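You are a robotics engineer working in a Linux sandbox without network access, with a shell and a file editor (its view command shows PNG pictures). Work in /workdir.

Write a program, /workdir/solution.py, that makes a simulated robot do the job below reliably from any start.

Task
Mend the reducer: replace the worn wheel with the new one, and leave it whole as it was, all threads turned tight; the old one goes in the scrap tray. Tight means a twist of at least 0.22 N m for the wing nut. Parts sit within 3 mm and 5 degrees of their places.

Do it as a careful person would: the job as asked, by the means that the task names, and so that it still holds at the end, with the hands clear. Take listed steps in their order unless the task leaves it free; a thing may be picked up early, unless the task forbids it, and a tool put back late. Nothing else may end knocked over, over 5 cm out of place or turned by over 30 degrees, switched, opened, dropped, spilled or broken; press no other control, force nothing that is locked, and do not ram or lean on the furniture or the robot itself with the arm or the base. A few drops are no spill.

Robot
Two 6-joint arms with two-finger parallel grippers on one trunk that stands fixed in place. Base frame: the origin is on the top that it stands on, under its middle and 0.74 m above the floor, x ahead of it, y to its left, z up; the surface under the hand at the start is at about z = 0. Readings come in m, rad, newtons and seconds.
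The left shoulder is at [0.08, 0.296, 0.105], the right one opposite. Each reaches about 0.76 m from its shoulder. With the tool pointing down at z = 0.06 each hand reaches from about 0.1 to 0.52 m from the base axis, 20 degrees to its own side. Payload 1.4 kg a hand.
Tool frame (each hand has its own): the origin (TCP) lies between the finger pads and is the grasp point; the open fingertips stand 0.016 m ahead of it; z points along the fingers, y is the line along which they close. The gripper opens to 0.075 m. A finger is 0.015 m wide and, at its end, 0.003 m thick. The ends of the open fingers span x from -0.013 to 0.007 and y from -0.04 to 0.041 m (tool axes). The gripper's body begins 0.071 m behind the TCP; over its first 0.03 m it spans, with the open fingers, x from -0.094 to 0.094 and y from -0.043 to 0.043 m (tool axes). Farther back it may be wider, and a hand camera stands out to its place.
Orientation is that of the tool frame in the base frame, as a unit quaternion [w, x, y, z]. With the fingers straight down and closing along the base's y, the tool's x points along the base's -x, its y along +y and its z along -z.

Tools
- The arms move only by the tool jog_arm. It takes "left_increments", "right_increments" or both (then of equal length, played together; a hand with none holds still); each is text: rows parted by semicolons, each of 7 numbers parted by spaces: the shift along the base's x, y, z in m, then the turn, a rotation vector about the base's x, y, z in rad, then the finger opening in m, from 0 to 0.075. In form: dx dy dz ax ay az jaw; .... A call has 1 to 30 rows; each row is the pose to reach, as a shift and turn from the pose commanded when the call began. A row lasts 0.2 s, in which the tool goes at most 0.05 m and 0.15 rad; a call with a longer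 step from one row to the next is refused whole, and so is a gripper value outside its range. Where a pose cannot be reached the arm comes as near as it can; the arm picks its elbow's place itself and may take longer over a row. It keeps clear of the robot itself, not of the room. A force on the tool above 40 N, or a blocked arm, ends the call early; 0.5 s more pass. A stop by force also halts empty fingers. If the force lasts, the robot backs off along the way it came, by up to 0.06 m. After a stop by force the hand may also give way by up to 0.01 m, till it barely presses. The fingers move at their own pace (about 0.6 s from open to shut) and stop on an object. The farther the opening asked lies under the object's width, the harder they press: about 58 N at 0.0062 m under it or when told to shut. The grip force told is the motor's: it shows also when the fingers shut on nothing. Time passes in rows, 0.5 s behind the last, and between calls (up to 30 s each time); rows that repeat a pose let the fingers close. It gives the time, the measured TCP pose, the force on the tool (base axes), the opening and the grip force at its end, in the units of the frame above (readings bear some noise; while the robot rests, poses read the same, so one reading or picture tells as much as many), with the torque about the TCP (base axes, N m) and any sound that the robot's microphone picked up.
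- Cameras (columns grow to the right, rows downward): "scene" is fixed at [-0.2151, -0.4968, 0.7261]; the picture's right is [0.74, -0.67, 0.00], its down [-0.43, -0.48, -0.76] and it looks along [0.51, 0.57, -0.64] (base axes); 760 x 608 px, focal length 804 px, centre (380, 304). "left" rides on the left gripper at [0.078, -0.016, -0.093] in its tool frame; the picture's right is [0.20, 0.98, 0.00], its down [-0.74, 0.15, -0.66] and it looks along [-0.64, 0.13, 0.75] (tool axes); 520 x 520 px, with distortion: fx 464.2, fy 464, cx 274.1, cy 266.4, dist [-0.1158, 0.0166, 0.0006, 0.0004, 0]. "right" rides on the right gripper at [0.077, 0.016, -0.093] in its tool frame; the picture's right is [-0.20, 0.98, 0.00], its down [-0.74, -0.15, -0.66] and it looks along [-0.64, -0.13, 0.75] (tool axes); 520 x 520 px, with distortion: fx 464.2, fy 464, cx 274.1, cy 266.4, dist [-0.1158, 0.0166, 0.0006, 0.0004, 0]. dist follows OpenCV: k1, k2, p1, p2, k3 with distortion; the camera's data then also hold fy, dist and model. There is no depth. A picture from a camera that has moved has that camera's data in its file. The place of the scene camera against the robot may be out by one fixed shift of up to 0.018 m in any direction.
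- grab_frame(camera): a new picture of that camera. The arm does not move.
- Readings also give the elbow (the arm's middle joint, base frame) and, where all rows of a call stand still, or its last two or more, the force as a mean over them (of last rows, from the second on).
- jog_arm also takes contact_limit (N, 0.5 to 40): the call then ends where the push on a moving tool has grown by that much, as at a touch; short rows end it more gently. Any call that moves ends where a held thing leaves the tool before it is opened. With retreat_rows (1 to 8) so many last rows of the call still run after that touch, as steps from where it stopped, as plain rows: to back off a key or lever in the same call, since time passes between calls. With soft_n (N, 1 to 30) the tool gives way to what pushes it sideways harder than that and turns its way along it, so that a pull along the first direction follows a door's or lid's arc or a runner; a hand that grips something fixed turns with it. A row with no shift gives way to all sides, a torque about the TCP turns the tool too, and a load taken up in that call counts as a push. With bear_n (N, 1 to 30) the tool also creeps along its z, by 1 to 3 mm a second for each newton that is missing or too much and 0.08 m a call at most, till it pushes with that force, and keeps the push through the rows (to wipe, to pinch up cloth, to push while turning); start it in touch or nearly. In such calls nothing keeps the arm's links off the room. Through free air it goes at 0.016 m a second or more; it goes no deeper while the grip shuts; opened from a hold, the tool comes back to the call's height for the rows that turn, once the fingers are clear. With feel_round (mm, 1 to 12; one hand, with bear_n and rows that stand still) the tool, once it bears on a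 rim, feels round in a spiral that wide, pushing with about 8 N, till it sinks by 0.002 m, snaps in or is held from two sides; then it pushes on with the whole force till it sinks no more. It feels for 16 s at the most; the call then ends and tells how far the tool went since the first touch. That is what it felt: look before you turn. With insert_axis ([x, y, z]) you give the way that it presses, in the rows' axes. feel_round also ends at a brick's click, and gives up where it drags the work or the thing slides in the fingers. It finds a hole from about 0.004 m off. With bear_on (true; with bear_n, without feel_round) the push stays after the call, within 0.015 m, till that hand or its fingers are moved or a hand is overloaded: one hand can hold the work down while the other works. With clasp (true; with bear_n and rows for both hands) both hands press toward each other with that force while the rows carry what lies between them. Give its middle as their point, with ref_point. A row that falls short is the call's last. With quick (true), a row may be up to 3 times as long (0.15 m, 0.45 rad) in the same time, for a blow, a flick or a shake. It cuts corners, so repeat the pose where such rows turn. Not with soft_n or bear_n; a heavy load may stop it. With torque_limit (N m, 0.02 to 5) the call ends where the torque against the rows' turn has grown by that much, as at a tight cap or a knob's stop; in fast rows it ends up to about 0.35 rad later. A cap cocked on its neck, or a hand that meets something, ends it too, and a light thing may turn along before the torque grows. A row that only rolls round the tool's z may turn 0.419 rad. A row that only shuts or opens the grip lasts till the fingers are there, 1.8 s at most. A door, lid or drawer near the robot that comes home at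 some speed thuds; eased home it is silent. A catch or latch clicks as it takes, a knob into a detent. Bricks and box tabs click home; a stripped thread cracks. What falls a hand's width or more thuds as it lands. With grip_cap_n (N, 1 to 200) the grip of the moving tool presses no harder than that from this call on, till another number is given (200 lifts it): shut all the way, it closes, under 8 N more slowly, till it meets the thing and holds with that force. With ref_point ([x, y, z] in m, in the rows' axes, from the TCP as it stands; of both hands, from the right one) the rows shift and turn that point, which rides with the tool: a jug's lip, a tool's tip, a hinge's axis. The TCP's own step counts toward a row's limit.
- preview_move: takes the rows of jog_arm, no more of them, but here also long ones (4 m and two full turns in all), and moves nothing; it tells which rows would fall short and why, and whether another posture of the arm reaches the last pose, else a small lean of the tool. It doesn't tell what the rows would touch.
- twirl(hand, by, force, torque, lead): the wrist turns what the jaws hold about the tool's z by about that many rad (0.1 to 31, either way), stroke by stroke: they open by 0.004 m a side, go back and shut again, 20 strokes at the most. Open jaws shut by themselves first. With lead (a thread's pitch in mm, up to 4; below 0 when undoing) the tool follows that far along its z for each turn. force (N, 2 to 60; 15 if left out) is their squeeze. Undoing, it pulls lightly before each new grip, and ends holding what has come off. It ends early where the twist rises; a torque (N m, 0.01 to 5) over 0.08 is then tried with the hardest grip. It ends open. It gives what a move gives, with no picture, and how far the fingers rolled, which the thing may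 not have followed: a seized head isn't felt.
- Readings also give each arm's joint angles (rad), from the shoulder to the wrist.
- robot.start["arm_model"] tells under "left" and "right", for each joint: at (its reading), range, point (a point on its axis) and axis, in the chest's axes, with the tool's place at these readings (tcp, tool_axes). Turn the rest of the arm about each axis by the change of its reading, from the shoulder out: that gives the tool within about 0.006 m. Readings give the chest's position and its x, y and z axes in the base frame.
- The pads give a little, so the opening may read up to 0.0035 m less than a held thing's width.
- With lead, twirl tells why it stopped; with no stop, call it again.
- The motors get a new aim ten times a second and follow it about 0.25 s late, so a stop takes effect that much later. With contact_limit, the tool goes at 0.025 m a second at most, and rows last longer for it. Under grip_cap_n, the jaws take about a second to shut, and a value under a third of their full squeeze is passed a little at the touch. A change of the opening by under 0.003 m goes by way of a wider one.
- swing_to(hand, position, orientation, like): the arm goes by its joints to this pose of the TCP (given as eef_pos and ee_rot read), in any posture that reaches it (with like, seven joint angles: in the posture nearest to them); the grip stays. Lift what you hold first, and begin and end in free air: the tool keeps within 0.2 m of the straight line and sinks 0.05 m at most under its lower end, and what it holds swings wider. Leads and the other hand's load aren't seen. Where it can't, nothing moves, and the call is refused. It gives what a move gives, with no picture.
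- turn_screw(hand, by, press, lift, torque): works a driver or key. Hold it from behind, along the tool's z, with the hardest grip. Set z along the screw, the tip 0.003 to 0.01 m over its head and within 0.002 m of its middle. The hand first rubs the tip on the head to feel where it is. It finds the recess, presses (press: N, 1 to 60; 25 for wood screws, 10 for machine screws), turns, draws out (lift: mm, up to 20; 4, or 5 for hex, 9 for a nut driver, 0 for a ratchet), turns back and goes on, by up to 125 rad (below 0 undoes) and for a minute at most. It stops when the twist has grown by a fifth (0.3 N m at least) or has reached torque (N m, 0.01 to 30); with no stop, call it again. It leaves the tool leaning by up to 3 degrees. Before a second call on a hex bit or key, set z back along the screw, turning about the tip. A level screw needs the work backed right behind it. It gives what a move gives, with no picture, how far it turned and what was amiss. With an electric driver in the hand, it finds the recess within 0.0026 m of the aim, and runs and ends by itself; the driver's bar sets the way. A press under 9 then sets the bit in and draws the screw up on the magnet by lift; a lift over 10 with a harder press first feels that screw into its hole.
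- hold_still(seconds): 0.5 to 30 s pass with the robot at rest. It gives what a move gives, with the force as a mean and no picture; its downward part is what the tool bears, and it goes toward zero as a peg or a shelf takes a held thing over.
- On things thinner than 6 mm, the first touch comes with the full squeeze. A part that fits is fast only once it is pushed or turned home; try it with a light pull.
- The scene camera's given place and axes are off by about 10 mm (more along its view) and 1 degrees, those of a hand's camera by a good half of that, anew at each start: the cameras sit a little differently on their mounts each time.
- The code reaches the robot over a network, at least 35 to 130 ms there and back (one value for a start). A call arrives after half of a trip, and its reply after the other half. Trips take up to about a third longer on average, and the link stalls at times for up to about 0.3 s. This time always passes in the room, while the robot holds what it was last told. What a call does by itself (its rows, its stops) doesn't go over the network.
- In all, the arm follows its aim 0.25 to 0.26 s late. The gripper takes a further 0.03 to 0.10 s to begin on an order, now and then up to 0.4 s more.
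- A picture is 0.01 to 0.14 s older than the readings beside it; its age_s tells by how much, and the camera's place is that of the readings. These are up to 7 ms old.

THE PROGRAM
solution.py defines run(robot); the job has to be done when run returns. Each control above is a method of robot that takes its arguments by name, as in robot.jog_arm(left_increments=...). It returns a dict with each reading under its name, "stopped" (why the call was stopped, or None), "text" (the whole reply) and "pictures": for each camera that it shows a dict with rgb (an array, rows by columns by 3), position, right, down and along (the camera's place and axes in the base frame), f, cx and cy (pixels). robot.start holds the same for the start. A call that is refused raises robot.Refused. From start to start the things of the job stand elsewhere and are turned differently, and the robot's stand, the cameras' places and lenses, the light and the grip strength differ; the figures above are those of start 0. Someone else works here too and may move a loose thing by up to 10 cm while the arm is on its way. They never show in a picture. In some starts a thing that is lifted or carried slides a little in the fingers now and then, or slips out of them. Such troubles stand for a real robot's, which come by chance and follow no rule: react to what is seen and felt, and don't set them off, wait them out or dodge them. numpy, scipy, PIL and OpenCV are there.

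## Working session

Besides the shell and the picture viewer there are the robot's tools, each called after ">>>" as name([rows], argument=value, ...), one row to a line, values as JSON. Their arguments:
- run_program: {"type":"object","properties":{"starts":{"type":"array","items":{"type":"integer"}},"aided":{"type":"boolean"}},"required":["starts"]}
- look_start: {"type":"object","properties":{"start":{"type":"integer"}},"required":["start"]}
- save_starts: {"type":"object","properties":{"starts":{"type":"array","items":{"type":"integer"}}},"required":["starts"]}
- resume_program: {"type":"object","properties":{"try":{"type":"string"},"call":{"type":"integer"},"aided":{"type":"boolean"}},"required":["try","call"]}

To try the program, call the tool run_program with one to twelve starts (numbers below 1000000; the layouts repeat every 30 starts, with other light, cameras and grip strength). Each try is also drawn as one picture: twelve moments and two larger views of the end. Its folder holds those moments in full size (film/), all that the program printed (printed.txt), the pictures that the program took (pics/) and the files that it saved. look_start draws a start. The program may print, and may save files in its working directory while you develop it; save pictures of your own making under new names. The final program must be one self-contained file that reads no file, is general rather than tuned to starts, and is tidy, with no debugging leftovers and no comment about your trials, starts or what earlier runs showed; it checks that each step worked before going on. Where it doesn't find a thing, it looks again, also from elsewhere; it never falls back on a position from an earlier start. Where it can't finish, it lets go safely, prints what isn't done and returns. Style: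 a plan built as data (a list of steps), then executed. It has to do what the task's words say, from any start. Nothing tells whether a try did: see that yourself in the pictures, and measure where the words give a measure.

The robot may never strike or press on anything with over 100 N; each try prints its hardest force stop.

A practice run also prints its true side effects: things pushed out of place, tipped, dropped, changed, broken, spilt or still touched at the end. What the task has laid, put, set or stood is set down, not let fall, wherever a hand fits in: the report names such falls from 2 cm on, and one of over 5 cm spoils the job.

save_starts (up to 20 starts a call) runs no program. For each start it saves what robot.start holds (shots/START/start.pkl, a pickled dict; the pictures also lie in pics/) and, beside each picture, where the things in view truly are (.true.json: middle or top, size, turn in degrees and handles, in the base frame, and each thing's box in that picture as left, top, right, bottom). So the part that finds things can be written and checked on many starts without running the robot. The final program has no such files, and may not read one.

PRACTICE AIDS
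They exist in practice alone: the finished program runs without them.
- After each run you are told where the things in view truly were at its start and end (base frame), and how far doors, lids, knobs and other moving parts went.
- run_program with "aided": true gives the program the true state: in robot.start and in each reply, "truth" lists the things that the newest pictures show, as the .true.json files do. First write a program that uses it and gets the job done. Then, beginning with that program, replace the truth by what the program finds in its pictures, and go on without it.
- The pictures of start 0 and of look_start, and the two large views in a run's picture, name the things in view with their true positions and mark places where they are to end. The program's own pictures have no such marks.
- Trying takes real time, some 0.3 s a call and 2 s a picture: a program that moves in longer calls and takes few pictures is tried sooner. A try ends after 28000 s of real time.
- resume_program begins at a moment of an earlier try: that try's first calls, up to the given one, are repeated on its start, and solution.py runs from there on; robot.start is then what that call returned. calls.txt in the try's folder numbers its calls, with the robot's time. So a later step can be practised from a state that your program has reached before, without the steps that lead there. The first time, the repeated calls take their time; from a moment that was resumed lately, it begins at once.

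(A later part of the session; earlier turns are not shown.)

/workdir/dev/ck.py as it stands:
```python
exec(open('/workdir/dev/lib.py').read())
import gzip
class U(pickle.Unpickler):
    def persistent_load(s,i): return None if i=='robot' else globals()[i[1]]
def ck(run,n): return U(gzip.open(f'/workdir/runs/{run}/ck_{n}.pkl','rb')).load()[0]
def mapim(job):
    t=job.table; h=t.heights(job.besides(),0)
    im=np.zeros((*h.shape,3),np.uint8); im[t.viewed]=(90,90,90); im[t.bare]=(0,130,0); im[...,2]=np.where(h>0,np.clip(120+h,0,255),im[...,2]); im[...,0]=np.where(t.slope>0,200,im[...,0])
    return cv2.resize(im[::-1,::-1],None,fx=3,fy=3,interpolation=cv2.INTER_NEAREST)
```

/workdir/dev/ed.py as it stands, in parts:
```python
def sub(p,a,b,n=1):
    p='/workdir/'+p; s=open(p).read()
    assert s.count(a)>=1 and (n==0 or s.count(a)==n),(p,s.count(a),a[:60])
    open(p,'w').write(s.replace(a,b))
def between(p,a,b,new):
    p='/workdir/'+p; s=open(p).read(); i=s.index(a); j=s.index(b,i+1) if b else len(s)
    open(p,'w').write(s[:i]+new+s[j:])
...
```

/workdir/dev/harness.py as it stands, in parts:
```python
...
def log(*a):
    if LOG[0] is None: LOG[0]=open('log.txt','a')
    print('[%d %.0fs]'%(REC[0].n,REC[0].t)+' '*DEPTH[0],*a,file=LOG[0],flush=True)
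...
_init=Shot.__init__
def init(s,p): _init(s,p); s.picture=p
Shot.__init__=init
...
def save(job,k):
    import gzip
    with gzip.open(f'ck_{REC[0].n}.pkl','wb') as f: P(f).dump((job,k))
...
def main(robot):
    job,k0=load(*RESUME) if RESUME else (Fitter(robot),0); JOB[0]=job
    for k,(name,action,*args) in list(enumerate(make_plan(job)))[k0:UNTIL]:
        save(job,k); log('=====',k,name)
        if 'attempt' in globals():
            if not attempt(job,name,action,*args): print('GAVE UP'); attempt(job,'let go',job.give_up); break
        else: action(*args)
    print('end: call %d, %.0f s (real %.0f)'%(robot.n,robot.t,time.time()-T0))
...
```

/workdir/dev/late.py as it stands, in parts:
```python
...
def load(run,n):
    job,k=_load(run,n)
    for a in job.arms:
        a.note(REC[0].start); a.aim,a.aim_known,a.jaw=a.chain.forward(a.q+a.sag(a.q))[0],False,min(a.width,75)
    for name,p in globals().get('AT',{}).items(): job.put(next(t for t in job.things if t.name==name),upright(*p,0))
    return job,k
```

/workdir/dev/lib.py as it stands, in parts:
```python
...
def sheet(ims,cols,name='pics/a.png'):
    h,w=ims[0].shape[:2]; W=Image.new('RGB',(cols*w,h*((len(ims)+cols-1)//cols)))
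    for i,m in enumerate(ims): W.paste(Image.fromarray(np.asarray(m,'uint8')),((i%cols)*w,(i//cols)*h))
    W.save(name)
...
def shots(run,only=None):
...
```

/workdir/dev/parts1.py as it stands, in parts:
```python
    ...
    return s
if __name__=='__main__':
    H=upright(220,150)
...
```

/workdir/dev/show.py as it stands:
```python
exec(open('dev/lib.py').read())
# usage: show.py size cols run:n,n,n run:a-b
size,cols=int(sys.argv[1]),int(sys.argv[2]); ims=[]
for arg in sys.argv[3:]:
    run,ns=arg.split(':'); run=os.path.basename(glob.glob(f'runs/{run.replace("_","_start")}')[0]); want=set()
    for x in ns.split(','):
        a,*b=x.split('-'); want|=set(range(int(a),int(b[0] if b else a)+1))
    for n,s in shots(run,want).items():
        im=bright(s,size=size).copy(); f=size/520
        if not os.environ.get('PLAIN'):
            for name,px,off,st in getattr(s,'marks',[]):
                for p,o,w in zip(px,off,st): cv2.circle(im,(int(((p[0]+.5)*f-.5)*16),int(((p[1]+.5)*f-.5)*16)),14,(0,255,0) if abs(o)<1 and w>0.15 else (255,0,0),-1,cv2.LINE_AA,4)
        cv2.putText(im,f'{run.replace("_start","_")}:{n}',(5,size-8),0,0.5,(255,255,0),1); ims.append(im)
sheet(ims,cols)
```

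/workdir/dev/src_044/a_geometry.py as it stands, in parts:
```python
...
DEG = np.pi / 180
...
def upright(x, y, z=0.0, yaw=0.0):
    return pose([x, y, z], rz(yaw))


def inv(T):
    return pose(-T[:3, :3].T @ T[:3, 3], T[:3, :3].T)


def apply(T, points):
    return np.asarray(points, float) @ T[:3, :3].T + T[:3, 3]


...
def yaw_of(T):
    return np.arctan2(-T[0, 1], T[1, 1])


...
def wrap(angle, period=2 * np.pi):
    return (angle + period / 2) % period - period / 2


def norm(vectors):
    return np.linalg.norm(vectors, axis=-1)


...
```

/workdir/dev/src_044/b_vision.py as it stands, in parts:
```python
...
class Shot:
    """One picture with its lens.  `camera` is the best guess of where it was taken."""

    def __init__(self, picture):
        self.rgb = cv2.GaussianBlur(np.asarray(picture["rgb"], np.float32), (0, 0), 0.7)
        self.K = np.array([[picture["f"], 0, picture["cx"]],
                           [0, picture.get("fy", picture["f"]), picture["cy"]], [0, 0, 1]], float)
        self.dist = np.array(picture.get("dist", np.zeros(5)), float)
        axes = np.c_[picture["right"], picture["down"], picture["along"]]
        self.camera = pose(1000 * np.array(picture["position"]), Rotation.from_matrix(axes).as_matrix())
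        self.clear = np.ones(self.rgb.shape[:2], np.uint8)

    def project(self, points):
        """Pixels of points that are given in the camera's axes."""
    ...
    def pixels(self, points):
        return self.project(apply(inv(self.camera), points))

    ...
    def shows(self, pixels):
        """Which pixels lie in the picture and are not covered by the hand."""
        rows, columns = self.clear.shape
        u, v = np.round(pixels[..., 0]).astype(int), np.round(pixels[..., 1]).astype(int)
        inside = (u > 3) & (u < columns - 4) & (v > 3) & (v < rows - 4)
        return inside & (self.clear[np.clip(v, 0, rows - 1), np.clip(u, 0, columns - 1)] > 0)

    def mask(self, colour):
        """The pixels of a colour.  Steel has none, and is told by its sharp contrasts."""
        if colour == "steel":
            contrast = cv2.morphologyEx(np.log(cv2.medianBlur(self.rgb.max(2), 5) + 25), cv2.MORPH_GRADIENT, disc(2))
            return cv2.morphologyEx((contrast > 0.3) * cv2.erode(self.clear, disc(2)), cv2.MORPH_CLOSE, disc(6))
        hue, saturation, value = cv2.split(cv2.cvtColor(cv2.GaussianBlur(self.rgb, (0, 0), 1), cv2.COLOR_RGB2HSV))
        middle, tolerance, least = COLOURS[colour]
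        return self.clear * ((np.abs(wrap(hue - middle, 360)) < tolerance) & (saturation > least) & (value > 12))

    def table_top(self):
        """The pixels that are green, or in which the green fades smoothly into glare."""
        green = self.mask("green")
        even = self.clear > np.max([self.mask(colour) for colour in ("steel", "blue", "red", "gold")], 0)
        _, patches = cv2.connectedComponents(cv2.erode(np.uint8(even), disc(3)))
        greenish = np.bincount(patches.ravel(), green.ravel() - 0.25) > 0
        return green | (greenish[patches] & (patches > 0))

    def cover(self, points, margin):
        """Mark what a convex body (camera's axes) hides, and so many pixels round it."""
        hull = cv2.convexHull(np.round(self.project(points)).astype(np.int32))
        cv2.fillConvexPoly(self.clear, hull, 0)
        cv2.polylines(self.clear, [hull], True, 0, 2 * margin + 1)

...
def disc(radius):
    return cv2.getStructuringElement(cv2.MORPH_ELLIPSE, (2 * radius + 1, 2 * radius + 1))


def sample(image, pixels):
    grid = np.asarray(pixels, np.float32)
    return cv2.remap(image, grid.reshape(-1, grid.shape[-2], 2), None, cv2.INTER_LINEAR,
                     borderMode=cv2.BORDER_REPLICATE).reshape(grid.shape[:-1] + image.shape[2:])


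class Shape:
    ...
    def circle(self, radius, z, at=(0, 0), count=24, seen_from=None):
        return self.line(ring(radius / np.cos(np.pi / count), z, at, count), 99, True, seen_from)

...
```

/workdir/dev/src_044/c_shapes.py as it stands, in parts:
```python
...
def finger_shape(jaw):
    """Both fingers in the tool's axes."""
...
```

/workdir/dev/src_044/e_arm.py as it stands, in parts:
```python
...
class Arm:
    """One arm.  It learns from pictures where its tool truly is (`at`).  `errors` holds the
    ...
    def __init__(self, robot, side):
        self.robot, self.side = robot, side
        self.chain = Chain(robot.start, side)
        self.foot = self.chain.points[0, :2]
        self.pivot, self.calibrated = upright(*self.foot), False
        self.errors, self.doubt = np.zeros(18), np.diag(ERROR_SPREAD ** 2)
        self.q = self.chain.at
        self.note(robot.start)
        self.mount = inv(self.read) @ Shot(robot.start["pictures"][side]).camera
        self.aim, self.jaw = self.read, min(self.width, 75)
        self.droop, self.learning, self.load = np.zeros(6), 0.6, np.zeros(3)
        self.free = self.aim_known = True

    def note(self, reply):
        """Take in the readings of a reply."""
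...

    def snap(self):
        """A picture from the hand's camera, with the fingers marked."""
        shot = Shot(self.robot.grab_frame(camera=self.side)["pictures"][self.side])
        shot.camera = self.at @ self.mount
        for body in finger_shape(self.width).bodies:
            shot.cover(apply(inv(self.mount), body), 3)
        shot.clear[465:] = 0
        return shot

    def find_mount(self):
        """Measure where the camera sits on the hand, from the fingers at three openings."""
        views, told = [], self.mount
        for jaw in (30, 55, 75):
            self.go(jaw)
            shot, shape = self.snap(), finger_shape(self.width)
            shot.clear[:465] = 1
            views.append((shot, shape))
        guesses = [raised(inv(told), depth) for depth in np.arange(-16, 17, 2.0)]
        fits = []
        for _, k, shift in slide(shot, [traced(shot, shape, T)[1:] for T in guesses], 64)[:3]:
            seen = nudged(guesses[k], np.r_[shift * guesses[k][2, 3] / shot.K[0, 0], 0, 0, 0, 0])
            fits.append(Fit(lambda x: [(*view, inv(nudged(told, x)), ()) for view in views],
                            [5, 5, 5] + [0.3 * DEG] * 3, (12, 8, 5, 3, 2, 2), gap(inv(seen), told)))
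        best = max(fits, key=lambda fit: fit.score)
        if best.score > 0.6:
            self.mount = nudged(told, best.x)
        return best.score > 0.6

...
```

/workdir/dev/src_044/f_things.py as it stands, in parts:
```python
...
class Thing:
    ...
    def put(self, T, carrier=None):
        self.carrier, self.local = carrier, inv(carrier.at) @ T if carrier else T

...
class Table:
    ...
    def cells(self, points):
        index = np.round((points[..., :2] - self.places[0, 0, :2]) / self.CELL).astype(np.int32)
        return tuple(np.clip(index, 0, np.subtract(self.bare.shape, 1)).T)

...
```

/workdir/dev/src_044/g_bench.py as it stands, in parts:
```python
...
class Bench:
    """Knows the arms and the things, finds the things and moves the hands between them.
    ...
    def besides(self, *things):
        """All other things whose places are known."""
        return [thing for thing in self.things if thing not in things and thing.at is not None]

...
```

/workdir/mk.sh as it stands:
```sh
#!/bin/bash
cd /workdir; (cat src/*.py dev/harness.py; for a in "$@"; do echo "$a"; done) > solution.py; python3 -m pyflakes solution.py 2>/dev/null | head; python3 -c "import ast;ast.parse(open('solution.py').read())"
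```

```bash
cd /workdir && python3 dev/moved.py 045; python3 dev/moved.py 041; python3 dev/moved.py 040; python3 dev/moved.py 039; ls runs | cut -d_ -f1 | uniq -c | tail -20
```

```text
runs/045_start360 
runs/045_start372 
runs/045_start373 
runs/045_start374 
runs/045_start375 
runs/045_start376 leaflet 117-119 [22, -122, 0, -2]
runs/045_start377 
runs/045_start378 
runs/045_start379 
runs/045_start380 
runs/045_start381 
runs/045_start382 
runs/041_start319 
runs/041_start320 
runs/041_start321 leaflet 368-370 [-10, 10, 0, -3]; leaflet 370-372 [1, -27, 0, -1]; leaflet 372-374 [13, 8, 0, 4]; leaflet 374-377 [2, -3, 0, 0]; leaflet 443-445 [-8, 8, 0, -2]; leaflet 445-447 [-8, -8, 0, 2]; leaflet 447-449 [11, -2, 0, 3]; leaflet 498-500 [2, 1, 0, 0]; leaflet 504-506 [3, -3, 0, 1]; leaflet 528-530 [1, 6, 0, 1]; leaflet 605-607 [0, 10, 0, 0]; leaflet 727-729 [1, 4, 0, 0]
runs/041_start322 
runs/041_start324 
runs/041_start325 
runs/041_start326 
runs/041_start327 new wheel 100-106 [93, -3, 0, 13]
runs/041_start328 
runs/041_start331 
runs/040_start143 
runs/040_start269 
runs/040_start310 
runs/040_start312 
runs/040_start313 
runs/040_start314 
runs/040_start315 
runs/040_start316 
runs/040_start317 
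runs/040_start318 
runs/039_start270 
      1 026
      1 027
      1 028
     12 029
     12 030
     12 031
     12 032
     12 033
     12 034
     12 035
      4 036
      5 037
     12 038
      1 039
     10 040
     10 041
      1 042
      1 043
     12 044
     12 045
```

```bash
cd /workdir && grep -n -E "^\[(10[89]|11[0-9]|12[0-9]) " runs/045_start376/log.txt | cut -c1-220; sed -n 115,121p runs/045_start376/calls.txt | cut -c1-400; python3 - <<'E'
import pickle
with open('/workdir/runs/045_start376/shots.pkl','rb') as f:
    while True:
        try: s=pickle.load(f)
        except EOFError: break
        if 100<s['n']<125:
            print(s['n'],[t for t in s['truth'] or [] if t['name']=='leaflet'])
E
```

```text
94:[108 174s]   shut  left hand [160.9 190.8  79.8] y-64.9 l0.2 w 12.7 calls 1 first wing nut [161.1 190.1  63.8] y-64.5 l0.0
95:[108 174s]  grasp  first wing nut [161.1 190.1  63.8] y-64.5 l0.0
96:[109 175s]  feed True to 71.8 calls 1 first wing nut [162.  189.7  72.7] y-64.9 l0.1
97:[110 176s]  feed True to 74.0 calls 1 first wing nut [161.2 190.2  73.8] y-64.8 l0.2
98:[111 176s]  check_hold  sc 0.74/0.74/0.71/0.63/0.60/0.72 n101 local [-0.7  0.1 16.1] rot [ 0.3 -0.1] first wing nut [161.2 190.4  73.7] y-64.8 l0.4 TRUE [180 190 74] y115.0 l0
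99:[111 176s] take  first wing nut [161.2 190.4  73.7] y-64.8 l0.4
100:[111 176s] set_down first wing nut [268. 448.   0.] y30.0 l0.0 ...
101:[112 180s]  travel  left hand [267.1 447.9  28.6] y29.1 l0.5 w 12.7 calls 1
102:[113 180s]  check_hold  sc 0.74/0.69/0.73/0.67/0.72/0.55 n99 local [-0.7  0.1 16.2] rot [ 0.2 -0.2] first wing nut [267.5 448.3  12.3] y29.3 l0.4 TRUE [286 448 12] y-150.0 l1
103:[116 185s]  let_go  first wing nut [267.4 448.7   0.2] y29.8 l0.0
104:[117 185s]  follow True sc 0.77 n121 first wing nut [267.2 448.1   0.7] y30.3 l0.0 TRUE [285 449 0] y-150.0 l0
105:[117 185s] set_down  first wing nut [267.2 448.1   0.7] y30.3 l0.0
106:[117 185s] ===== 6 take off the second wing nut
107:[118 190s] travel  left hand [243.3 108.   97. ] y-45.9 l0.5 w 74.7 calls 1
108:[119 190s] sight True sc 0.87 n81 reducer [201.1 149.8   0. ] y0.0 l0.0 TRUE [220 150 4] y180.0 l0
109:[119 190s] on_peg True sc 0.80/0.80/0.79 n120 second wing nut [241.1 109.9  58.3] y-89.5 l0.0 TRUE [260 110 58] y-90.0 l0
110:[121 190s] stroke_for 3.839724354387525 second wing nut [241.1 109.9  58.3] y-89.5 l0.0
111:[122 193s]  travel  left hand [241.1 110.8  99.2] y-89.7 l0.3 w 43.7 calls 1
112:[123 193s]  sight True sc 0.85 n104 reducer [201.  149.7   0. ] y-0.0 l0.0 TRUE [220 150 4] y180.0 l0
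113:[126 195s]  sight True sc 0.87 n94 reducer [200.7 149.8   0. ] y-0.0 l0.0 TRUE [220 150 4] y180.0 l0
114:[128 197s]  shut  left hand [241.  110.1  75.4] y-89.7 l0.4 w 12.7 calls 1 second wing nut [240.7 109.7  58.3] y-89.6 l0.0
115:[128 197s] grasp  second wing nut [240.7 109.7  58.3] y-89.6 l0.0
115 183.2 s jog_arm
116 184.8 s jog_arm
117 184.9 s grab_frame
118 190.1 s jog_arm
119 190.3 s grab_frame
120 190.7 s preview_move
121 190.8 s preview_move
102 [{'name': 'leaflet', 'centre': [0.491, 0.252, 0.133], 'size': [0.42, 0.193, 0.265], 'yaw': -74.0, 'tilt': 0, 'foot_top_z': [0.0, 0.265]}]
104 [{'name': 'leaflet', 'centre': [0.491, 0.252, 0.133], 'size': [0.42, 0.193, 0.265], 'yaw': -74.0, 'tilt': 0, 'foot_top_z': [0.0, 0.265]}]
106 [{'name': 'leaflet', 'centre': [0.491, 0.252, 0.133], 'size': [0.42, 0.193, 0.265], 'yaw': -74.0, 'tilt': 0, 'foot_top_z': [0.0, 0.265]}]
111 [{'name': 'leaflet', 'centre': [0.491, 0.252, 0.133], 'size': [0.42, 0.193, 0.265], 'yaw': -74.0, 'tilt': 0, 'foot_top_z': [0.0, 0.265]}]
113 [{'name': 'leaflet', 'centre': [0.491, 0.252, 0.133], 'size': [0.42, 0.193, 0.265], 'yaw': -74.0, 'tilt': 0, 'foot_top_z': [0.0, 0.265]}]
117 [{'name': 'leaflet', 'centre': [0.491, 0.252, 0.133], 'size': [0.42, 0.193, 0.265], 'yaw': -74.0, 'tilt': 0, 'foot_top_z': [0.0, 0.265]}]
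119 [{'name': 'leaflet', 'centre': [0.513, 0.13, 0.133], 'size': [0.42, 0.193, 0.265], 'yaw': -76.0, 'tilt': 0, 'foot_top_z': [0.0, 0.265]}]
123 [{'name': 'leaflet', 'centre': [0.513, 0.13, 0.133], 'size': [0.42, 0.193, 0.265], 'yaw': -76.0, 'tilt': 0, 'foot_top_z': [0.0, 0.265]}]
```

```bash
cd /workdir && grep -n -E "^\[(36[0-9]|37[0-9]) " runs/041_start321/log.txt | cut -c1-200; python3 - <<'E'
import pickle
with open('/workdir/runs/041_start321/shots.pkl','rb') as f:
    while True:
        try: s=pickle.load(f)
        except EOFError: break
        if 365<s['n']<378:
            print(s['n'],[t for t in s['truth'] or [] if t['name']=='leaflet'])
E
```

```text
326:[361 521s]  travel  right hand [ 222.3 -229.1  145.7] y22.8 l0.2 w 75.0 calls 1
327:[363 523s]  travel  right hand [ 166.9 -162.7  145.7] y51.4 l0.4 w 75.0 calls 1
328:[365 525s]  travel  right hand [  97.9 -128.   146.5] y77.5 l0.3 w 75.0 calls 1
329:[367 529s]  travel  right hand [ 363.  -196.6   73. ] y19.3 l0.6 w 75.0 calls 1
330:[368 529s]  recognise False sc 0.22/0.10/0.11/0.23 n83 spacer [ 424. -176.    0.] y26.8 l0.0 TRUE [304 270 10] y-53.0 l0
331:[369 532s]  travel  right hand [ 387.9 -203.   107.2] y45.5 l4.8 w 75.0 calls 1
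332:[370 532s]  recognise False sc 0.27/0.11/0.12/0.18 n83 spacer [ 424. -176.    0.] y26.8 l0.0 TRUE [304 270 10] y-53.0 l0
333:[371 534s]  travel  right hand [ 360.3 -172.4   95.1] y-6.2 l3.6 w 75.0 calls 1
334:[372 534s]  recognise False sc 0.17/0.19/0.07/0.16 n84 spacer [ 424. -176.    0.] y26.8 l0.0 TRUE [304 270 10] y-53.0 l0
335:[373 537s]  travel  right hand [ 390.5 -200.1   94.5] y26.1 l3.1 w 75.0 calls 1
336:[374 537s]  recognise False sc 0.15/0.10/0.23 n83 spacer [ 424. -176.    0.] y26.8 l0.0 TRUE [304 270 10] y-53.0 l0
337:[375 540s]  travel  right hand [ 231.2 -345.4  134.4] y-14.3 l2.2 w 75.0 calls 1
338:[376 546s]  travel  left hand [ 61.  -45.2  72. ] y-89.3 l0.3 w 74.7 calls 1
339:[377 546s]  recognise False sc 0.25/0.00/0.35/0.24 n84 spacer [  64. -104.    0.] y26.8 l0.0 TRUE [304 270 10] y-53.0 l0
340:[378 548s]  travel  left hand [ 49.9 -45.9  73.9] y-67.0 l0.2 w 74.7 calls 1
341:[379 548s]  recognise False sc 0.31/0.00/0.18/0.11 n16 spacer [  64. -104.    0.] y26.8 l0.0 TRUE [304 270 10] y-53.0 l0
366 [{'name': 'leaflet', 'centre': [0.532, 0.03, 0.133], 'size': [0.42, 0.193, 0.265], 'yaw': -97.0, 'tilt': 0, 'foot_top_z': [0.0, 0.265]}]
368 [{'name': 'leaflet', 'centre': [0.532, 0.03, 0.133], 'size': [0.42, 0.193, 0.265], 'yaw': -97.0, 'tilt': 0, 'foot_top_z': [0.0, 0.265]}]
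370 [{'name': 'leaflet', 'centre': [0.522, 0.04, 0.133], 'size': [0.42, 0.193, 0.265], 'yaw': -100.0, 'tilt': 0, 'foot_top_z': [0.0, 0.265]}]
372 [{'name': 'leaflet', 'centre': [0.523, 0.013, 0.133], 'size': [0.42, 0.193, 0.265], 'yaw': -101.0, 'tilt': 0, 'foot_top_z': [0.0, 0.265]}]
374 [{'name': 'leaflet', 'centre': [0.536, 0.021, 0.133], 'size': [0.42, 0.193, 0.265], 'yaw': -97.0, 'tilt': 0, 'foot_top_z': [0.0, 0.265]}]
377 [{'name': 'leaflet', 'centre': [0.538, 0.018, 0.133], 'size': [0.42, 0.193, 0.265], 'yaw': -97.0, 'tilt': 0, 'foot_top_z': [0.0, 0.265]}]
```

```bash
cd /workdir && cat dev/lib.py | head -40; cat runs/045_start376/printed.txt | head -20; cat > /tmp/a.py <<'E'
exec(open('/workdir/dev/ck.py').read())
job=ck('045_start376',117)
im=mapim(job)
t=job.table
def px(p):
    i=(np.array(p[:2])-t.places[0,0,:2])/4
    return (int((t.bare.shape[1]-1-i[1])*3),int((t.bare.shape[0]-1-i[0])*3))
T=upright(491-19,252,0,-74*DEG)
c=apply(T,[(-210,-96,0),(210,-96,0),(210,96,0),(-210,96,0)])
cv2.polylines(im,[np.array([px(p) for p in c])],True,(0,255,255),1)
cv2.circle(im,px((267,448)),4,(255,255,255),-1); cv2.circle(im,px((243,108)),4,(255,255,255),-1); cv2.circle(im,px(job.arms[0].foot),4,(255,255,0),-1)
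cv2.imwrite('/workdir/pics/b.png',im)
E
python3 /tmp/a.py; python3 dev/show.py 400 3 045_376:113,117,119
```

```text
import glob,pickle,sys,os
for _f in sorted(glob.glob('/workdir/src/*.py')): exec(compile(open(_f).read(),_f,'exec'))
from PIL import Image
np.set_printoptions(precision=2,suppress=True,linewidth=200)
def overlay(details,crop=None,scale=2,size=None):
    shot=details[0][0]
    if crop is None:
        P=np.vstack([d[2] for d in details]); c=(P.min(0)+P.max(0))/2; h=(P.max(0)-P.min(0)).max()/2+15; crop=(c[0]-h,c[1]-h,2*h)
    if size: scale=size/crop[2]
    n=int(round(crop[2]*scale))
    M=np.array([[scale,0,-crop[0]*scale],[0,scale,-crop[1]*scale]],float)
    im=cv2.warpAffine((255*(shot.rgb/255)**0.75).astype('uint8'),M,(n,n),flags=cv2.INTER_CUBIC)
    for _,rows,px,nm,off,st in details:
        for p,o,s in zip(px,off,st):
            q=(p-crop[:2])*scale
            cv2.circle(im,(int(q[0]*16),int(q[1]*16)),20,(0,255,0) if abs(o)<1 and s>0.15 else (255,0,0),-1,cv2.LINE_AA,4)
    return im
def sheet(ims,cols,name='pics/a.png'):
    h,w=ims[0].shape[:2]; W=Image.new('RGB',(cols*w,h*((len(ims)+cols-1)//cols)))
    for i,m in enumerate(ims): W.paste(Image.fromarray(np.asarray(m,'uint8')),((i%cols)*w,(i//cols)*h))
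    W.save(name)
def rpose(r,h):
    w,x,y,z=r[h+'_ee_rot']
    return pose(1000*np.array(r[h+'_eef_pos']),Rotation.from_quat([x,y,z,w]).as_matrix())
def trace(*a): pass
def shots(run,only=None):
    out={}
    with open(f'/workdir/runs/{run}/shots.pkl','rb') as f:
        while True:
            try: d=pickle.load(f)
            except EOFError: return out
            if only is not None and d['n'] not in only: continue
            d['picture']['rgb']=cv2.imdecode(d['picture']['rgb'],-1); d['clear']=cv2.imdecode(d['clear'],-1)
            s=Shot(d['picture']); s.__dict__.update(d); out[d['n']]=s
def bright(s,crop=None,size=None):
    im=(255*(s.picture['rgb']/255)**0.75).astype('uint8')
    if crop: im=im[crop[1]:crop[1]+crop[2],crop[0]:crop[0]+crop[2]]
    return cv2.resize(im,(size,size),interpolation=cv2.INTER_CUBIC) if size else im
fit the cover: the left arm was stopped: stopped in row 7 (left hand): the held thing left the tool; the commanded pose is now the measured one
put on the first wing nut: the left arm was stopped: stopped in row 17 (left hand): the held thing left the tool; the commanded pose is now the measured one
put on the first wing nut: the hand has no room for the first wing nut
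put on the first wing nut: the hand has no room for the first wing nut
put on the first wing nut: the hand has no room for the first wing nut
put on the first wing nut: the hand has no room for the first wing nut
put on the first wing nut: the hand has no room for the first wing nut
put on the first wing nut: the hand has no room for the first wing nut
GAVE UP
end: call 528, 664 s (real 1126)
```

View /workdir/pics/b.png

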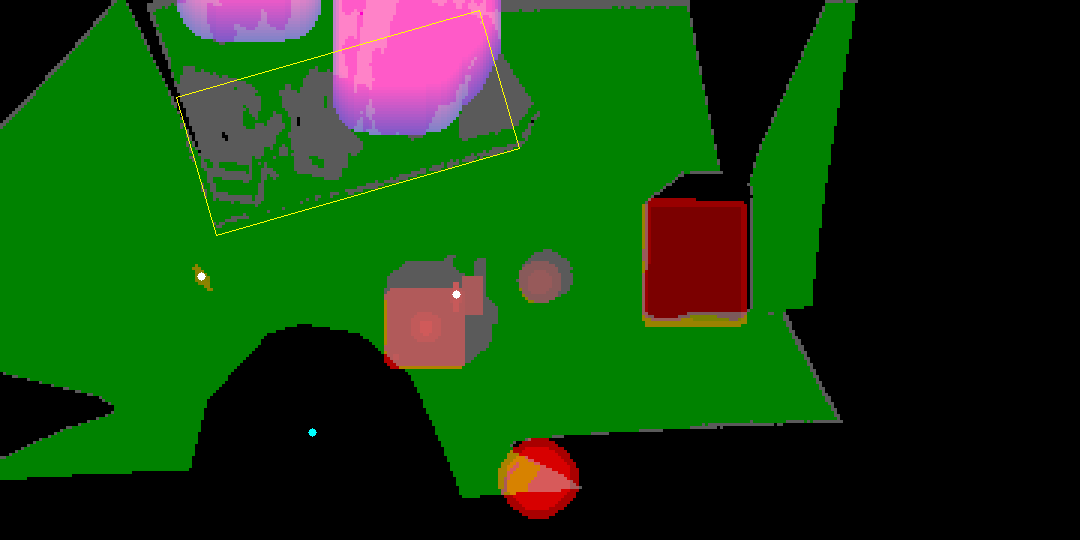

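View /workdir/runs/045_start376/film/05_158s.png

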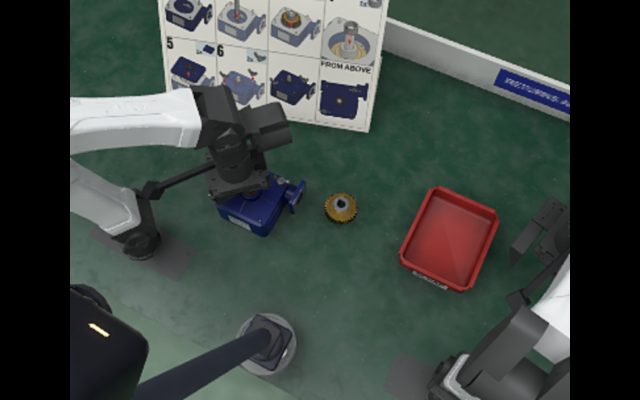

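```bash
cd /workdir && cat > /tmp/a.py <<'E'
exec(open('/workdir/dev/ck.py').read())
S=shots('045_start376',range(20,33))
ims=[]
for n,s in S.items():
    if n<=20: continue
    ims.append(cv2.resize(s.picture['rgb'],(300,300)))
for n,s in S.items():
    if n<=20: continue
    m=np.dstack([s.table_top()*120,s.mask('green')*255,s.clear*60]).astype('uint8')
    ims.append(cv2.resize(m,(300,300)))
sheet(ims,6)
E
python3 /tmp/a.py
```

```text
(no output)
```

View /workdir/pics/a.png

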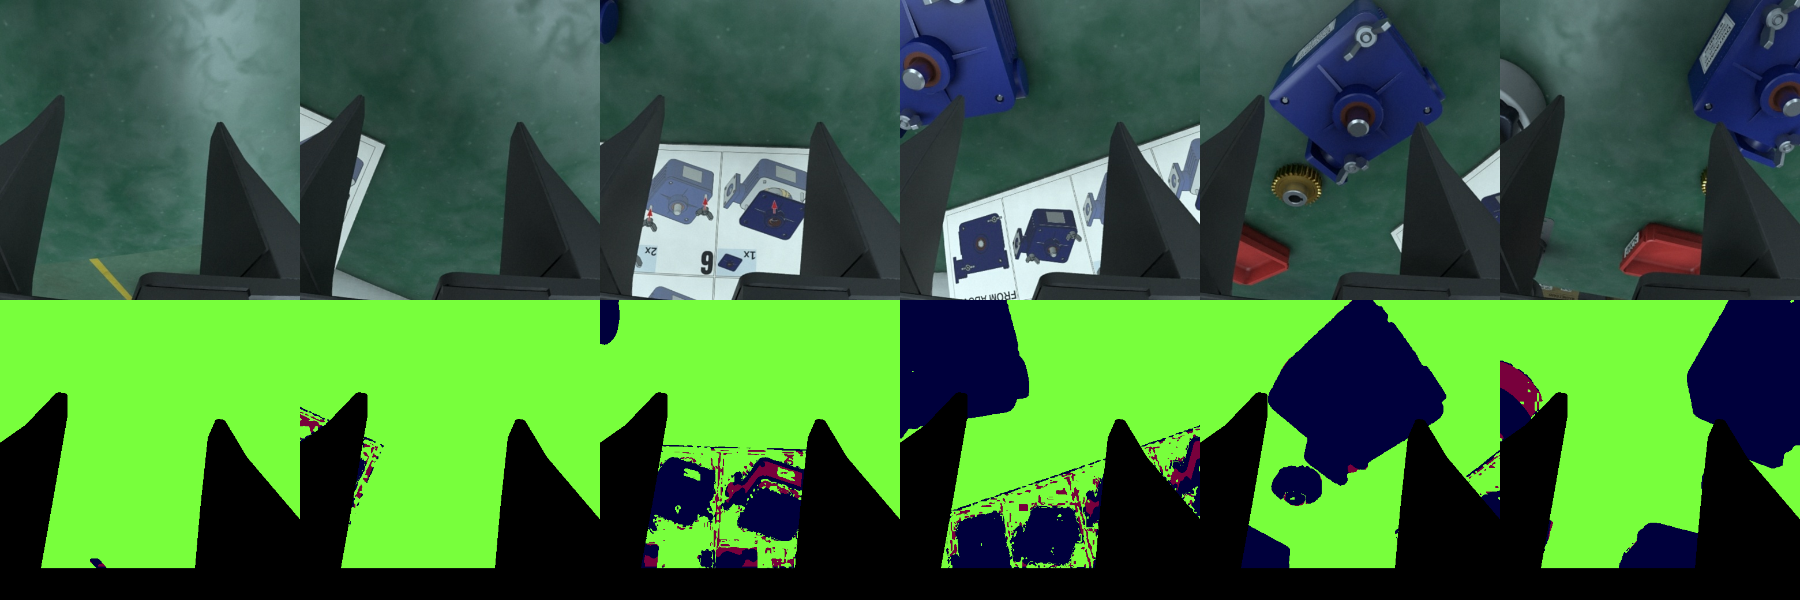

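```bash
cd /workdir && ls runs/*/shots.pkl | wc -l; ls runs/*/shots.pkl | cut -d/ -f2 | cut -d_ -f1 | uniq -c | tr '\n' ' '; ls shots | wc -l; cat > /tmp/collect.py <<'E'
# gather the sweep pictures and the job after mapping, for every recorded run
exec(open('/workdir/dev/ck.py').read())
import re
out={}
for d in sorted(glob.glob('/workdir/runs/0[2-4]*')):
    run=d.split('/')[-1]; st=int(run.split('start')[1])
    if not os.path.exists(d+'/shots.pkl') or not os.path.exists(d+'/log.txt'): continue
    steps={m[2]:int(m[1]) for m in re.finditer(r'\[(\d+) \S+ +===== \d+ (.*)',open(d+'/log.txt').read())}
    if 'map the table' not in steps or 'find the new wheel' not in steps: continue
    a,b=steps['map the table'],steps['find the new wheel']
    c=steps.get('make room to turn the wing nuts',steps.get('take off the first wing nut',b))
    L=[]
    with open(d+'/shots.pkl','rb') as f:
        while True:
            try: s=pickle.load(f)
            except Exception: break
            if s['n']>c: break
            s.pop('marks',None); L.append(s)
    if not any(s['truth'] for s in L) and st in out: continue
    out[st]=dict(run=run,a=a,b=b,shots=L)
pickle.dump(out,open('/workdir/dev/sweeps.pkl','wb')); print(len(out),sum(any(s['truth'] for s in v['shots']) for v in out.values()))
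E
python3 /tmp/collect.py; ls -la dev/sweeps.pkl
```

```text
169
      1 007       1 010       1 012       1 013       1 014       1 015       1 016       1 017       1 018       1 019       1 021       3 022      11 023      12 024       1 025       1 026       1 027       1 028      12 029      12 030      12 031      12 032      12 033      12 034       4 036       5 037      12 038       1 039      10 040      10 041       1 042       1 043      12 045 40
134 134
-rw-r--r-- 1 agent agent 227839387 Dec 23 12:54 dev/sweeps.pkl
```

```bash
cd /workdir && cat > dev/sw.py <<'E'
exec(open('/workdir/dev/ck.py').read())
SW=pickle.load(open('/workdir/dev/sweeps.pkl','rb'))
def mk(d):
    d=dict(d); d['picture']={**d['picture'],'rgb':cv2.imdecode(d['picture']['rgb'],-1)}; d['clear']=cv2.imdecode(d['clear'],-1)
    s=Shot(d['picture']); s.__dict__.update(d); return s
def sweep(st): v=SW[st]; return [mk(d) for d in v['shots'] if v['a']<d['n']<=v['b']]
def later(st): v=SW[st]; return [mk(d) for d in v['shots'] if v['b']<d['n']]
def true(st,name):
    v=SW[st]
    for d in sorted(v['shots'],key=lambda d:abs(d['n']-v['a']-6)):
        for t in d['truth'] or []:
            if t['name']==name and 'centre' in t: return t
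def leaflet(st):
    """true pose in my frame"""
    t,r=true(st,'leaflet'),true(st,'keyed shaft')
    if t is None: return None
    v=SW[st]; mine=[d for d in v['shots'] if d['n']<=v['b']][-1]['things']['reducer']
    y=r['yaw']*DEG; y=yaw_of(mine)+wrap(y-yaw_of(mine),np.pi/2)
    return mine@inv(upright(*np.array(r['centre'][:2])*1000,0,y))@upright(*np.array(t['centre'][:2])*1000,0,t['yaw']*DEG)
E
cat > /tmp/a.py <<'E'
exec(open('/workdir/dev/sw.py').read())
rows=[]
for st in SW:
    L=leaflet(st); S=sweep(st)
    if L is None: print(st,'no leaflet'); continue
    sheetpts=apply(L,[(x,-96+0.45*z,z) for x in np.linspace(-200,200,80) for z in np.linspace(8,100,20)])
    P=[];F=[];G=[]
    for s in S:
        px=s.pixels(sheetpts); px=px[s.shows(px)]
        if len(px): P.append(sample(s.rgb,px[None])[0])
        fm=cv2.erode(1-s.clear,disc(10)); fm[440:]=0
        F.append(s.rgb[fm>0].mean(0))
        G.append(s.rgb[s.mask('green')>0][::50])
    if not P: print(st,'unseen'); continue
    P=np.vstack(P); P=P[P.sum(1)>np.percentile(P.sum(1),65)]; p=np.median(P,0); f=np.mean(F,0); g=np.median(np.vstack(G),0)
    hsv=lambda c:cv2.cvtColor(np.float32(c)[None,None],cv2.COLOR_RGB2HSV)[0,0]
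    rows.append(np.r_[st,hsv(p),hsv(f),hsv(g),hsv(p/f),hsv(g/f),true(st,'leaflet')['size']])
R=np.array(rows); np.save('/tmp/R.npy',R)
o=np.argsort(-R[:,2]*(np.abs(R[:,1]-140)<60))
print('st paper(h s v) finger table paper/f table/f')
print(R[o[:14],:16]); print(np.percentile(R,[0,5,50,95,100],axis=0))
E
python3 /tmp/a.py
```

```text
st paper(h s v) finger table paper/f table/f
[[376.   180.91   0.09 232.71 188.2    0.18  43.   160.56   0.4   85.18  13.12   0.1    5.99 148.56   0.29   2.03]
 [293.   178.01   0.03 253.95 189.55   0.14  54.26 159.02   0.38  95.18  11.18   0.11   5.27 149.03   0.29   1.79]
 [268.   187.29   0.03 244.38 190.49   0.11  51.66 157.98   0.36  93.86  10.51   0.09   5.18 149.22   0.29   1.85]
 [ 44.   155.23   0.03 247.41 174.83   0.09  48.67 154.14   0.34  95.52   3.39   0.07   5.44 149.39   0.28   1.96]
 [ 71.   143.92   0.03 206.45 183.59   0.09  42.56 154.41   0.35  79.86  16.     0.08   5.18 148.12   0.29   1.89]
 [ 63.   148.21   0.03 241.07 178.42   0.09  43.84 153.76   0.36  84.12   9.03   0.07   5.86 148.73   0.29   1.92]
 [314.   190.83   0.02 240.14 194.23   0.11  50.84 158.23   0.35  98.42  13.93   0.09   5.17 148.8    0.29   1.99]
 [110.    94.09   0.02 251.   147.08   0.07  48.09 146.94   0.34 102.66 345.99   0.06   5.53 147.97   0.29   2.13]
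 [265.   127.46   0.02 227.24 172.69   0.11  37.62 153.38   0.36  82.45   4.23   0.1    6.64 148.16   0.28   2.19]
 [ 64.   180.84   0.02 249.46 191.6    0.09  51.73 157.16   0.36  93.11  13.95   0.07   5.18 150.34   0.3    1.83]
 [223.   143.19   0.02 241.22 166.28   0.09  50.18 151.69   0.34 104.92 354.54   0.07   5.14 148.97   0.28   2.09]
 [ 22.    94.46   0.02 220.45 177.32   0.08  41.5  153.14   0.35  77.39  10.97   0.09   5.73 148.26   0.29   1.86]
 [147.    95.     0.02 229.31 173.13   0.09  46.15 152.4    0.36  84.13   5.31   0.08   5.38 148.4    0.3    1.82]
 [378.   142.13   0.01 208.23 184.35   0.1   44.16 155.54   0.36  76.     9.66   0.09   5.16 148.74   0.29   1.73]]
[[  4.    12.62   0.   173.46  23.03   0.01  29.43 108.38   0.24  64.28   1.05   0.     4.29 147.04   0.28   1.59   0.42   0.19   0.27]
 [ 38.9   25.07   0.   202.03  30.73   0.02  36.48 127.41   0.27  71.7    4.93   0.02   4.66 147.64   0.28   1.77   0.42   0.19   0.27]
 [196.5   43.36   0.05 237.41  96.21   0.06  44.44 145.9    0.31  86.81  18.     0.05   5.3  149.54   0.3    1.97   0.42   0.19   0.27]
 [375.35 207.67   0.16 254.19 201.4    0.17  56.34 159.08   0.36 105.04 349.74   0.1    6.15 152.69   0.32   2.18   0.42   0.19   0.27]
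 [382.   359.88   0.2  254.63 212.2    0.26  59.84 162.61   0.4  121.77 358.3    0.15   6.64 153.69   0.33   2.27   0.42   0.19   0.27]]
```

```bash
cd /workdir && cat > /tmp/a.py <<'E'
exec(open('/workdir/dev/sw.py').read())
rows=[]
for st in list(SW)[::3]+[376]:
    v=SW[st]; F=[]
    side=[d for d in v['shots'] if d['n']<=v['b']][-1]['side']
    for d in v['shots']:
        if d['side']!=side: continue
        s=mk(d); s.clear[:]=1
        for body in finger_shape(s.width).bodies: s.cover(apply(inv(s.mount), body), 3)
        fm=cv2.erode(1-s.clear,disc(10)); fm[440:]=0
        c=s.rgb[fm>0]; c=np.median(c/c.mean(1,keepdims=True),0); F.append(c)
    F=np.array(F); rows.append(np.r_[st,F.mean(0),F.std(0),F[2]-F.mean(0)])
R=np.array(rows); np.set_printoptions(precision=3); print(R[-1]); print(np.percentile(R,[0,5,50,95,100],axis=0))
E
python3 /tmp/a.py
```

```text
[376.      0.885   1.039   1.07    0.008   0.009   0.006   0.004  -0.006  -0.009]
[[ 15.      0.885   0.99    0.905   0.      0.003   0.001  -0.02   -0.016  -0.009]
 [ 39.25    0.919   0.998   0.914   0.002   0.004   0.002  -0.015  -0.009  -0.006]
 [197.5     0.999   1.017   0.99    0.008   0.008   0.005  -0.001  -0.001   0.001]
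 [375.75    1.079   1.033   1.055   0.015   0.013   0.008   0.009   0.014   0.009]
 [381.      1.086   1.041   1.07    0.017   0.015   0.01    0.015   0.023   0.018]]
```

```bash
cd /workdir && cat dev/ed.py; ls shots | tr '\n' ' '; cat > /tmp/a.py <<'E'
exec(open('/workdir/dev/sw.py').read())
rows=[]
# the very first hand picture of each run is taken with the told mount: compare with the tint from later ones
for st in SW:
    v=SW[st]; d0=v['shots'][0]; side=d0['side']
    def tint(s):
        c=s.rgb[cv2.dilate(s.clear,disc(15))==0]; c=c[c.sum(1)<np.percentile(c.sum(1),100)]+1; return np.median(c/c.mean(1,keepdims=True),0)
    def ref(s):
        fm=cv2.erode(1-s.clear,disc(10)); fm[440:]=0
        c=s.rgb[fm>0]; return np.median(c/c.mean(1,keepdims=True),0)
    S=sweep(st)
    if S[0].side!=side: continue
    rows.append(np.r_[st,tint(mk(d0))-np.mean([ref(s) for s in S[:3]],0)])
R=np.array(rows); np.set_printoptions(precision=3); print(len(R)); print(np.percentile(R,[0,5,50,95,100],axis=0))
E
python3 /tmp/a.py
```

```text
def sub(p,a,b,n=1):
    p='/workdir/'+p; s=open(p).read()
    assert s.count(a)>=1 and (n==0 or s.count(a)==n),(p,s.count(a),a[:60])
    open(p,'w').write(s.replace(a,b))
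def between(p,a,b,new):
    p='/workdir/'+p; s=open(p).read(); i=s.index(a); j=s.index(b,i+1) if b else len(s)
    open(p,'w').write(s[:i]+new+s[j:])
A,B,C,D,E,F,G,H,I=['src/'+x for x in 'a_geometry.py b_vision.py c_shapes.py d_chain.py e_arm.py f_things.py g_bench.py h_job.py i_run.py'.split()]
0 1 10 11 12 13 14 15 16 17 18 19 2 20 21 22 23 24 25 26 27 28 29 3 30 31 32 33 34 35 36 37 38 39 4 5 6 7 8 9 133
[[  4.     -0.03   -0.032  -0.021]
 [ 42.8    -0.01   -0.023  -0.012]
 [197.      0.009  -0.011  -0.   ]
 [375.4     0.03    0.004   0.01 ]
 [382.      0.039   0.018   0.018]]
```

```bash
cd /workdir && cat > /tmp/e.py <<'E'
exec(open('/workdir/dev/ed.py').read())
sub(B,'''    """One picture with its lens.  `camera` is the best guess of where it was taken."""

    def __init__(self, picture):
        self.rgb = cv2.GaussianBlur(np.asarray(picture["rgb"], np.float32), (0, 0), 0.7)
''','''    """One picture, freed of a colour cast, with its lens.  `camera` is the best guess of where it was taken."""

    def __init__(self, picture, cast=1):
        self.rgb = cv2.GaussianBlur(np.float32(picture["rgb"]) / np.float32(cast), (0, 0), 0.7)
''')
sub(B,'''    def mask(self, colour):''','''    def cast(self):
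        """The colour in which the grey hand shows."""
        colours = self.rgb[cv2.dilate(self.clear, disc(15)) == 0] + 1
        return np.median(colours / colours.mean(1, keepdims=True), 0)

    def mask(self, colour):''')
sub(E,'''        self.aim, self.jaw = self.read, min(self.width, 75)
''','''        self.cast = self.shot(robot.start, 1).cast()
        self.aim, self.jaw = self.read, min(self.width, 75)
''')
between(E,'    def snap(self):','    def find_mount','''    def shot(self, reply, cast):
        """The picture from the hand's camera in a reply, with the fingers marked."""
        shot = Shot(reply["pictures"][self.side], cast)
        shot.camera = self.at @ self.mount
        for body in finger_shape(self.width).bodies:
            shot.cover(apply(inv(self.mount), body), 3)
        shot.clear[465:] = 0
        return shot

    def snap(self):
        return self.shot(self.robot.grab_frame(camera=self.side), self.cast)

''')
sub('dev/harness.py','def init(s,p): _init(s,p); s.picture=p','def init(s,p,cast=1): _init(s,p,cast); s.picture=p; s.tint=cast')
sub('dev/lib.py',"s=Shot(d['picture']); s.__dict__","s=Shot(d['picture'],d.get('tint',1)); s.__dict__")
E
python3 /tmp/e.py; cat >> dev/sw.py <<'E'
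def cast_of(st,side):
    d=next(d for d in SW[st]['shots'] if d['side']==side); return mk(d).cast()
def balanced(st,S):
    c={}
    for s in S:
        if s.side not in c: c[s.side]=cast_of(st,s.side)
        s.rgb=s.rgb/np.float32(c[s.side])
    return S
E
cat > /tmp/a.py <<'E'
exec(open('/workdir/dev/lib.py').read())
class R: pass
out=[]
for st in range(40):
    r=R(); r.start=pickle.load(open(f'/workdir/shots/{st}/start.pkl','rb'))
    for side in('left','right'):
        a=Arm(r,side); s=a.shot(r.start,a.cast); g=np.median(s.rgb[s.mask('green')>0],0)
        out.append(np.r_[a.cast,cv2.cvtColor(np.float32(g)[None,None],cv2.COLOR_RGB2HSV)[0,0]])
print(np.percentile(out,[0,5,50,95,100],axis=0))
E
python3 /tmp/a.py; grep -l leaflet shots/0/*.json shots/0/pics/*.json | head -2; python3 - <<'E'
import json,glob
for f in glob.glob('/workdir/shots/0/pics/*scene*.true.json'):
    d=json.load(open(f)); 
    for t in (d if isinstance(d,list) else d.get('things',d)):
        if 'leaflet' in str(t): print(t)
E
```

```text
[[  0.9    0.96   0.9  145.59   0.27  56.8 ]
 [  0.95   0.99   0.92 147.48   0.29  63.96]
 [  1.     1.     1.   149.85   0.34  81.05]
 [  1.09   1.02   1.06 152.1    0.37 102.51]
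 [  1.13   1.04   1.09 153.44   0.37 107.28]]
shots/0/pics/000_left.true.json
shots/0/pics/000_right.true.json
{'name': 'leaflet', 'centre': [0.49, 0.27, 0.133], 'size': [0.42, 0.193, 0.265], 'yaw': -88.0, 'tilt': 0, 'foot_top_z': [0.0, 0.265], 'box': [235, 50, 516, 328]}grep: shots/0/*.json: No such file or directory
```

```bash
cd /workdir && cat > dev/evalslope.py <<'E'
exec(open('/workdir/dev/sw.py').read())
class R: pass
r=R(); r.start=pickle.load(open('/workdir/shots/0/start.pkl','rb'))
def build(st,bal=True,more=False):
    S=sweep(st); job=Bench(r)
    if bal: balanced(st,S)
    for s in S:
        job.reducer.put(s.things['reducer']); job.table.note(s,job.besides())
    job.main=job.arms[S[0].side=='right']
    return job
def judge(st,job):
    L=leaflet(st); t=job.table
    P=apply(L,[(x,-96+0.505*z,z) for x in np.linspace(-208,208,60) for z in np.linspace(40,265,12)])
    short=P[:,2]-t.slope[t.cells(P)]
    d=np.array([norm(P[:,:2]-a.foot) for a in job.arms]); dm=norm(P[:,:2]-job.main.foot)
    loc=apply(inv(L),t.places); out=(np.abs(loc[...,0])>210+70)|(loc[...,1]<-96-30)
    near=np.min([norm(t.places[...,:2]-a.foot) for a in job.arms],0)<420
    bad=short>30
    return dm[bad].min(initial=999),d.min(0)[bad].min(initial=999),((t.slope>0)&out&near).sum()*0.16
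def pic(st,job):
    im=mapim(job); t=job.table
    px=lambda p:(int((t.bare.shape[1]-1-(p[1]+720)/4)*3),int((t.bare.shape[0]-1-(p[0]+80)/4)*3))
    cv2.polylines(im,[np.array([px(p) for p in apply(leaflet(st),[(-210,-96,0),(210,-96,0),(210,38,0),(-210,38,0)])])],True,(255,255,0),2)
    cv2.putText(im,str(st),(10,520),0,1.5,(255,255,255),3)
    return cv2.resize(im,None,fx=0.4,fy=0.4,interpolation=cv2.INTER_AREA)
if __name__=='__main__':
    res={}
    for st in SW:
        res[st]=np.r_[judge(st,build(st,False)),judge(st,build(st))]
    A=np.array(list(res.values())); print(np.percentile(A,[0,5,25,50,95,100],axis=0))
    for st,v in res.items():
        if min(v[0],v[3])<520 or max(v[2],v[5])>10: print(st,st%30,v.round())
E
time python3 dev/evalslope.py
```

```text
[[307.82 307.82   0.   310.35 310.35   0.  ]
 [357.22 357.22   0.   357.22 357.22   0.  ]
 [643.73 504.43   0.   644.42 504.43   0.  ]
 [999.   999.     0.   999.   999.     0.  ]
 [999.   999.    23.79 999.   999.    24.27]
 [999.   999.   333.28 999.   999.   333.44]]
32 2 [999. 999.  29. 999. 999.  29.]
35 5 [454. 454.   0. 454. 454.   0.]
41 11 [999. 999.  14. 999. 999.  12.]
56 26 [316. 316.   0. 316. 316.   0.]
63 3 [999. 999.  10. 999. 999.  12.]
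71 11 [999. 999.  13. 999. 999.  14.]
84 24 [999. 999.  24. 999. 999.  24.]
101 11 [999. 999.  10. 999. 999.  11.]
102 12 [999. 999.  23. 999. 999.  24.]
106 16 [310. 310.   0. 310. 310.   0.]
115 25 [405. 405.   0. 999. 999.   0.]
118 28 [445. 445.   0. 445. 445.   0.]
131 11 [999. 999.  17. 999. 999.  18.]
93 3 [999. 999.  14. 999. 999.  14.]
97 7 [417. 417.   0. 417. 417.   0.]
143 23 [666. 544.   0. 427. 427.   0.]
144 24 [999. 999.  21. 999. 999.  21.]
146 26 [428. 428.   0. 428. 428.   0.]
153 3 [999. 999.  15. 999. 999.  15.]
155 5 [659. 557.   0. 454. 454.   0.]
161 11 [999. 999.  16. 999. 999.  16.]
152 2 [999. 999.  31. 999. 999.  31.]
157 7 [475. 475.   0. 999. 999.   0.]
162 12 [999. 999.  24. 999. 999.  24.]
166 16 [311. 311.   0. 342. 342.   0.]
183 3 [999. 999.   9. 999. 999.  12.]
191 11 [999. 999.  19. 999. 999.  18.]
192 12 [999. 999.  23. 999. 999.  24.]
196 16 [342. 342.   0. 342. 342.   0.]
213 3 [999. 999.  12. 999. 999.  12.]
202 22 [458. 458.   0. 458. 458.   0.]
203 23 [999. 999. 333. 999. 999. 333.]
204 24 [999. 999.  24. 999. 999.  24.]
221 11 [999. 999.  12. 999. 999.  12.]
222 12 [999. 999.  27. 999. 999.  27.]
226 16 [310. 310.   0. 310. 310.   0.]
264 24 [999. 999.  13. 999. 999.  13.]
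266 26 [365. 365.   0. 365. 365.   0.]
268 28 [435. 435.   0. 435. 435.   0.]
273 3 [999. 999.  17. 999. 999.  17.]
279 9 [483. 483.   0. 483. 483.   0.]
281 11 [999. 999.  17. 999. 999.  16.]
312 12 [999. 999.  30. 999. 999.  29.]
316 16 [311. 311.   0. 311. 311.   0.]
324 24 [999. 999.  20. 999. 999.  20.]
326 26 [365. 365.   0. 365. 365.   0.]
328 28 [424. 424.   0. 424. 424.   0.]
372 12 [999. 999.  26. 999. 999.  26.]
376 16 [308. 308.   0. 310. 310.   0.]
real	1m58.672s
user	1m58.229s
sys	0m4.129s
```

```bash
cd /workdir && cat > /tmp/a.py <<'E'
__name__='x'
exec(open('/workdir/dev/evalslope.py').read())
sheet([pic(st,build(st)) for st in map(int,sys.argv[1:])],4)
E
python3 /tmp/a.py 376 106 166 56 266 35 118 97 143 202 203 279
```

```text
(no output)
```

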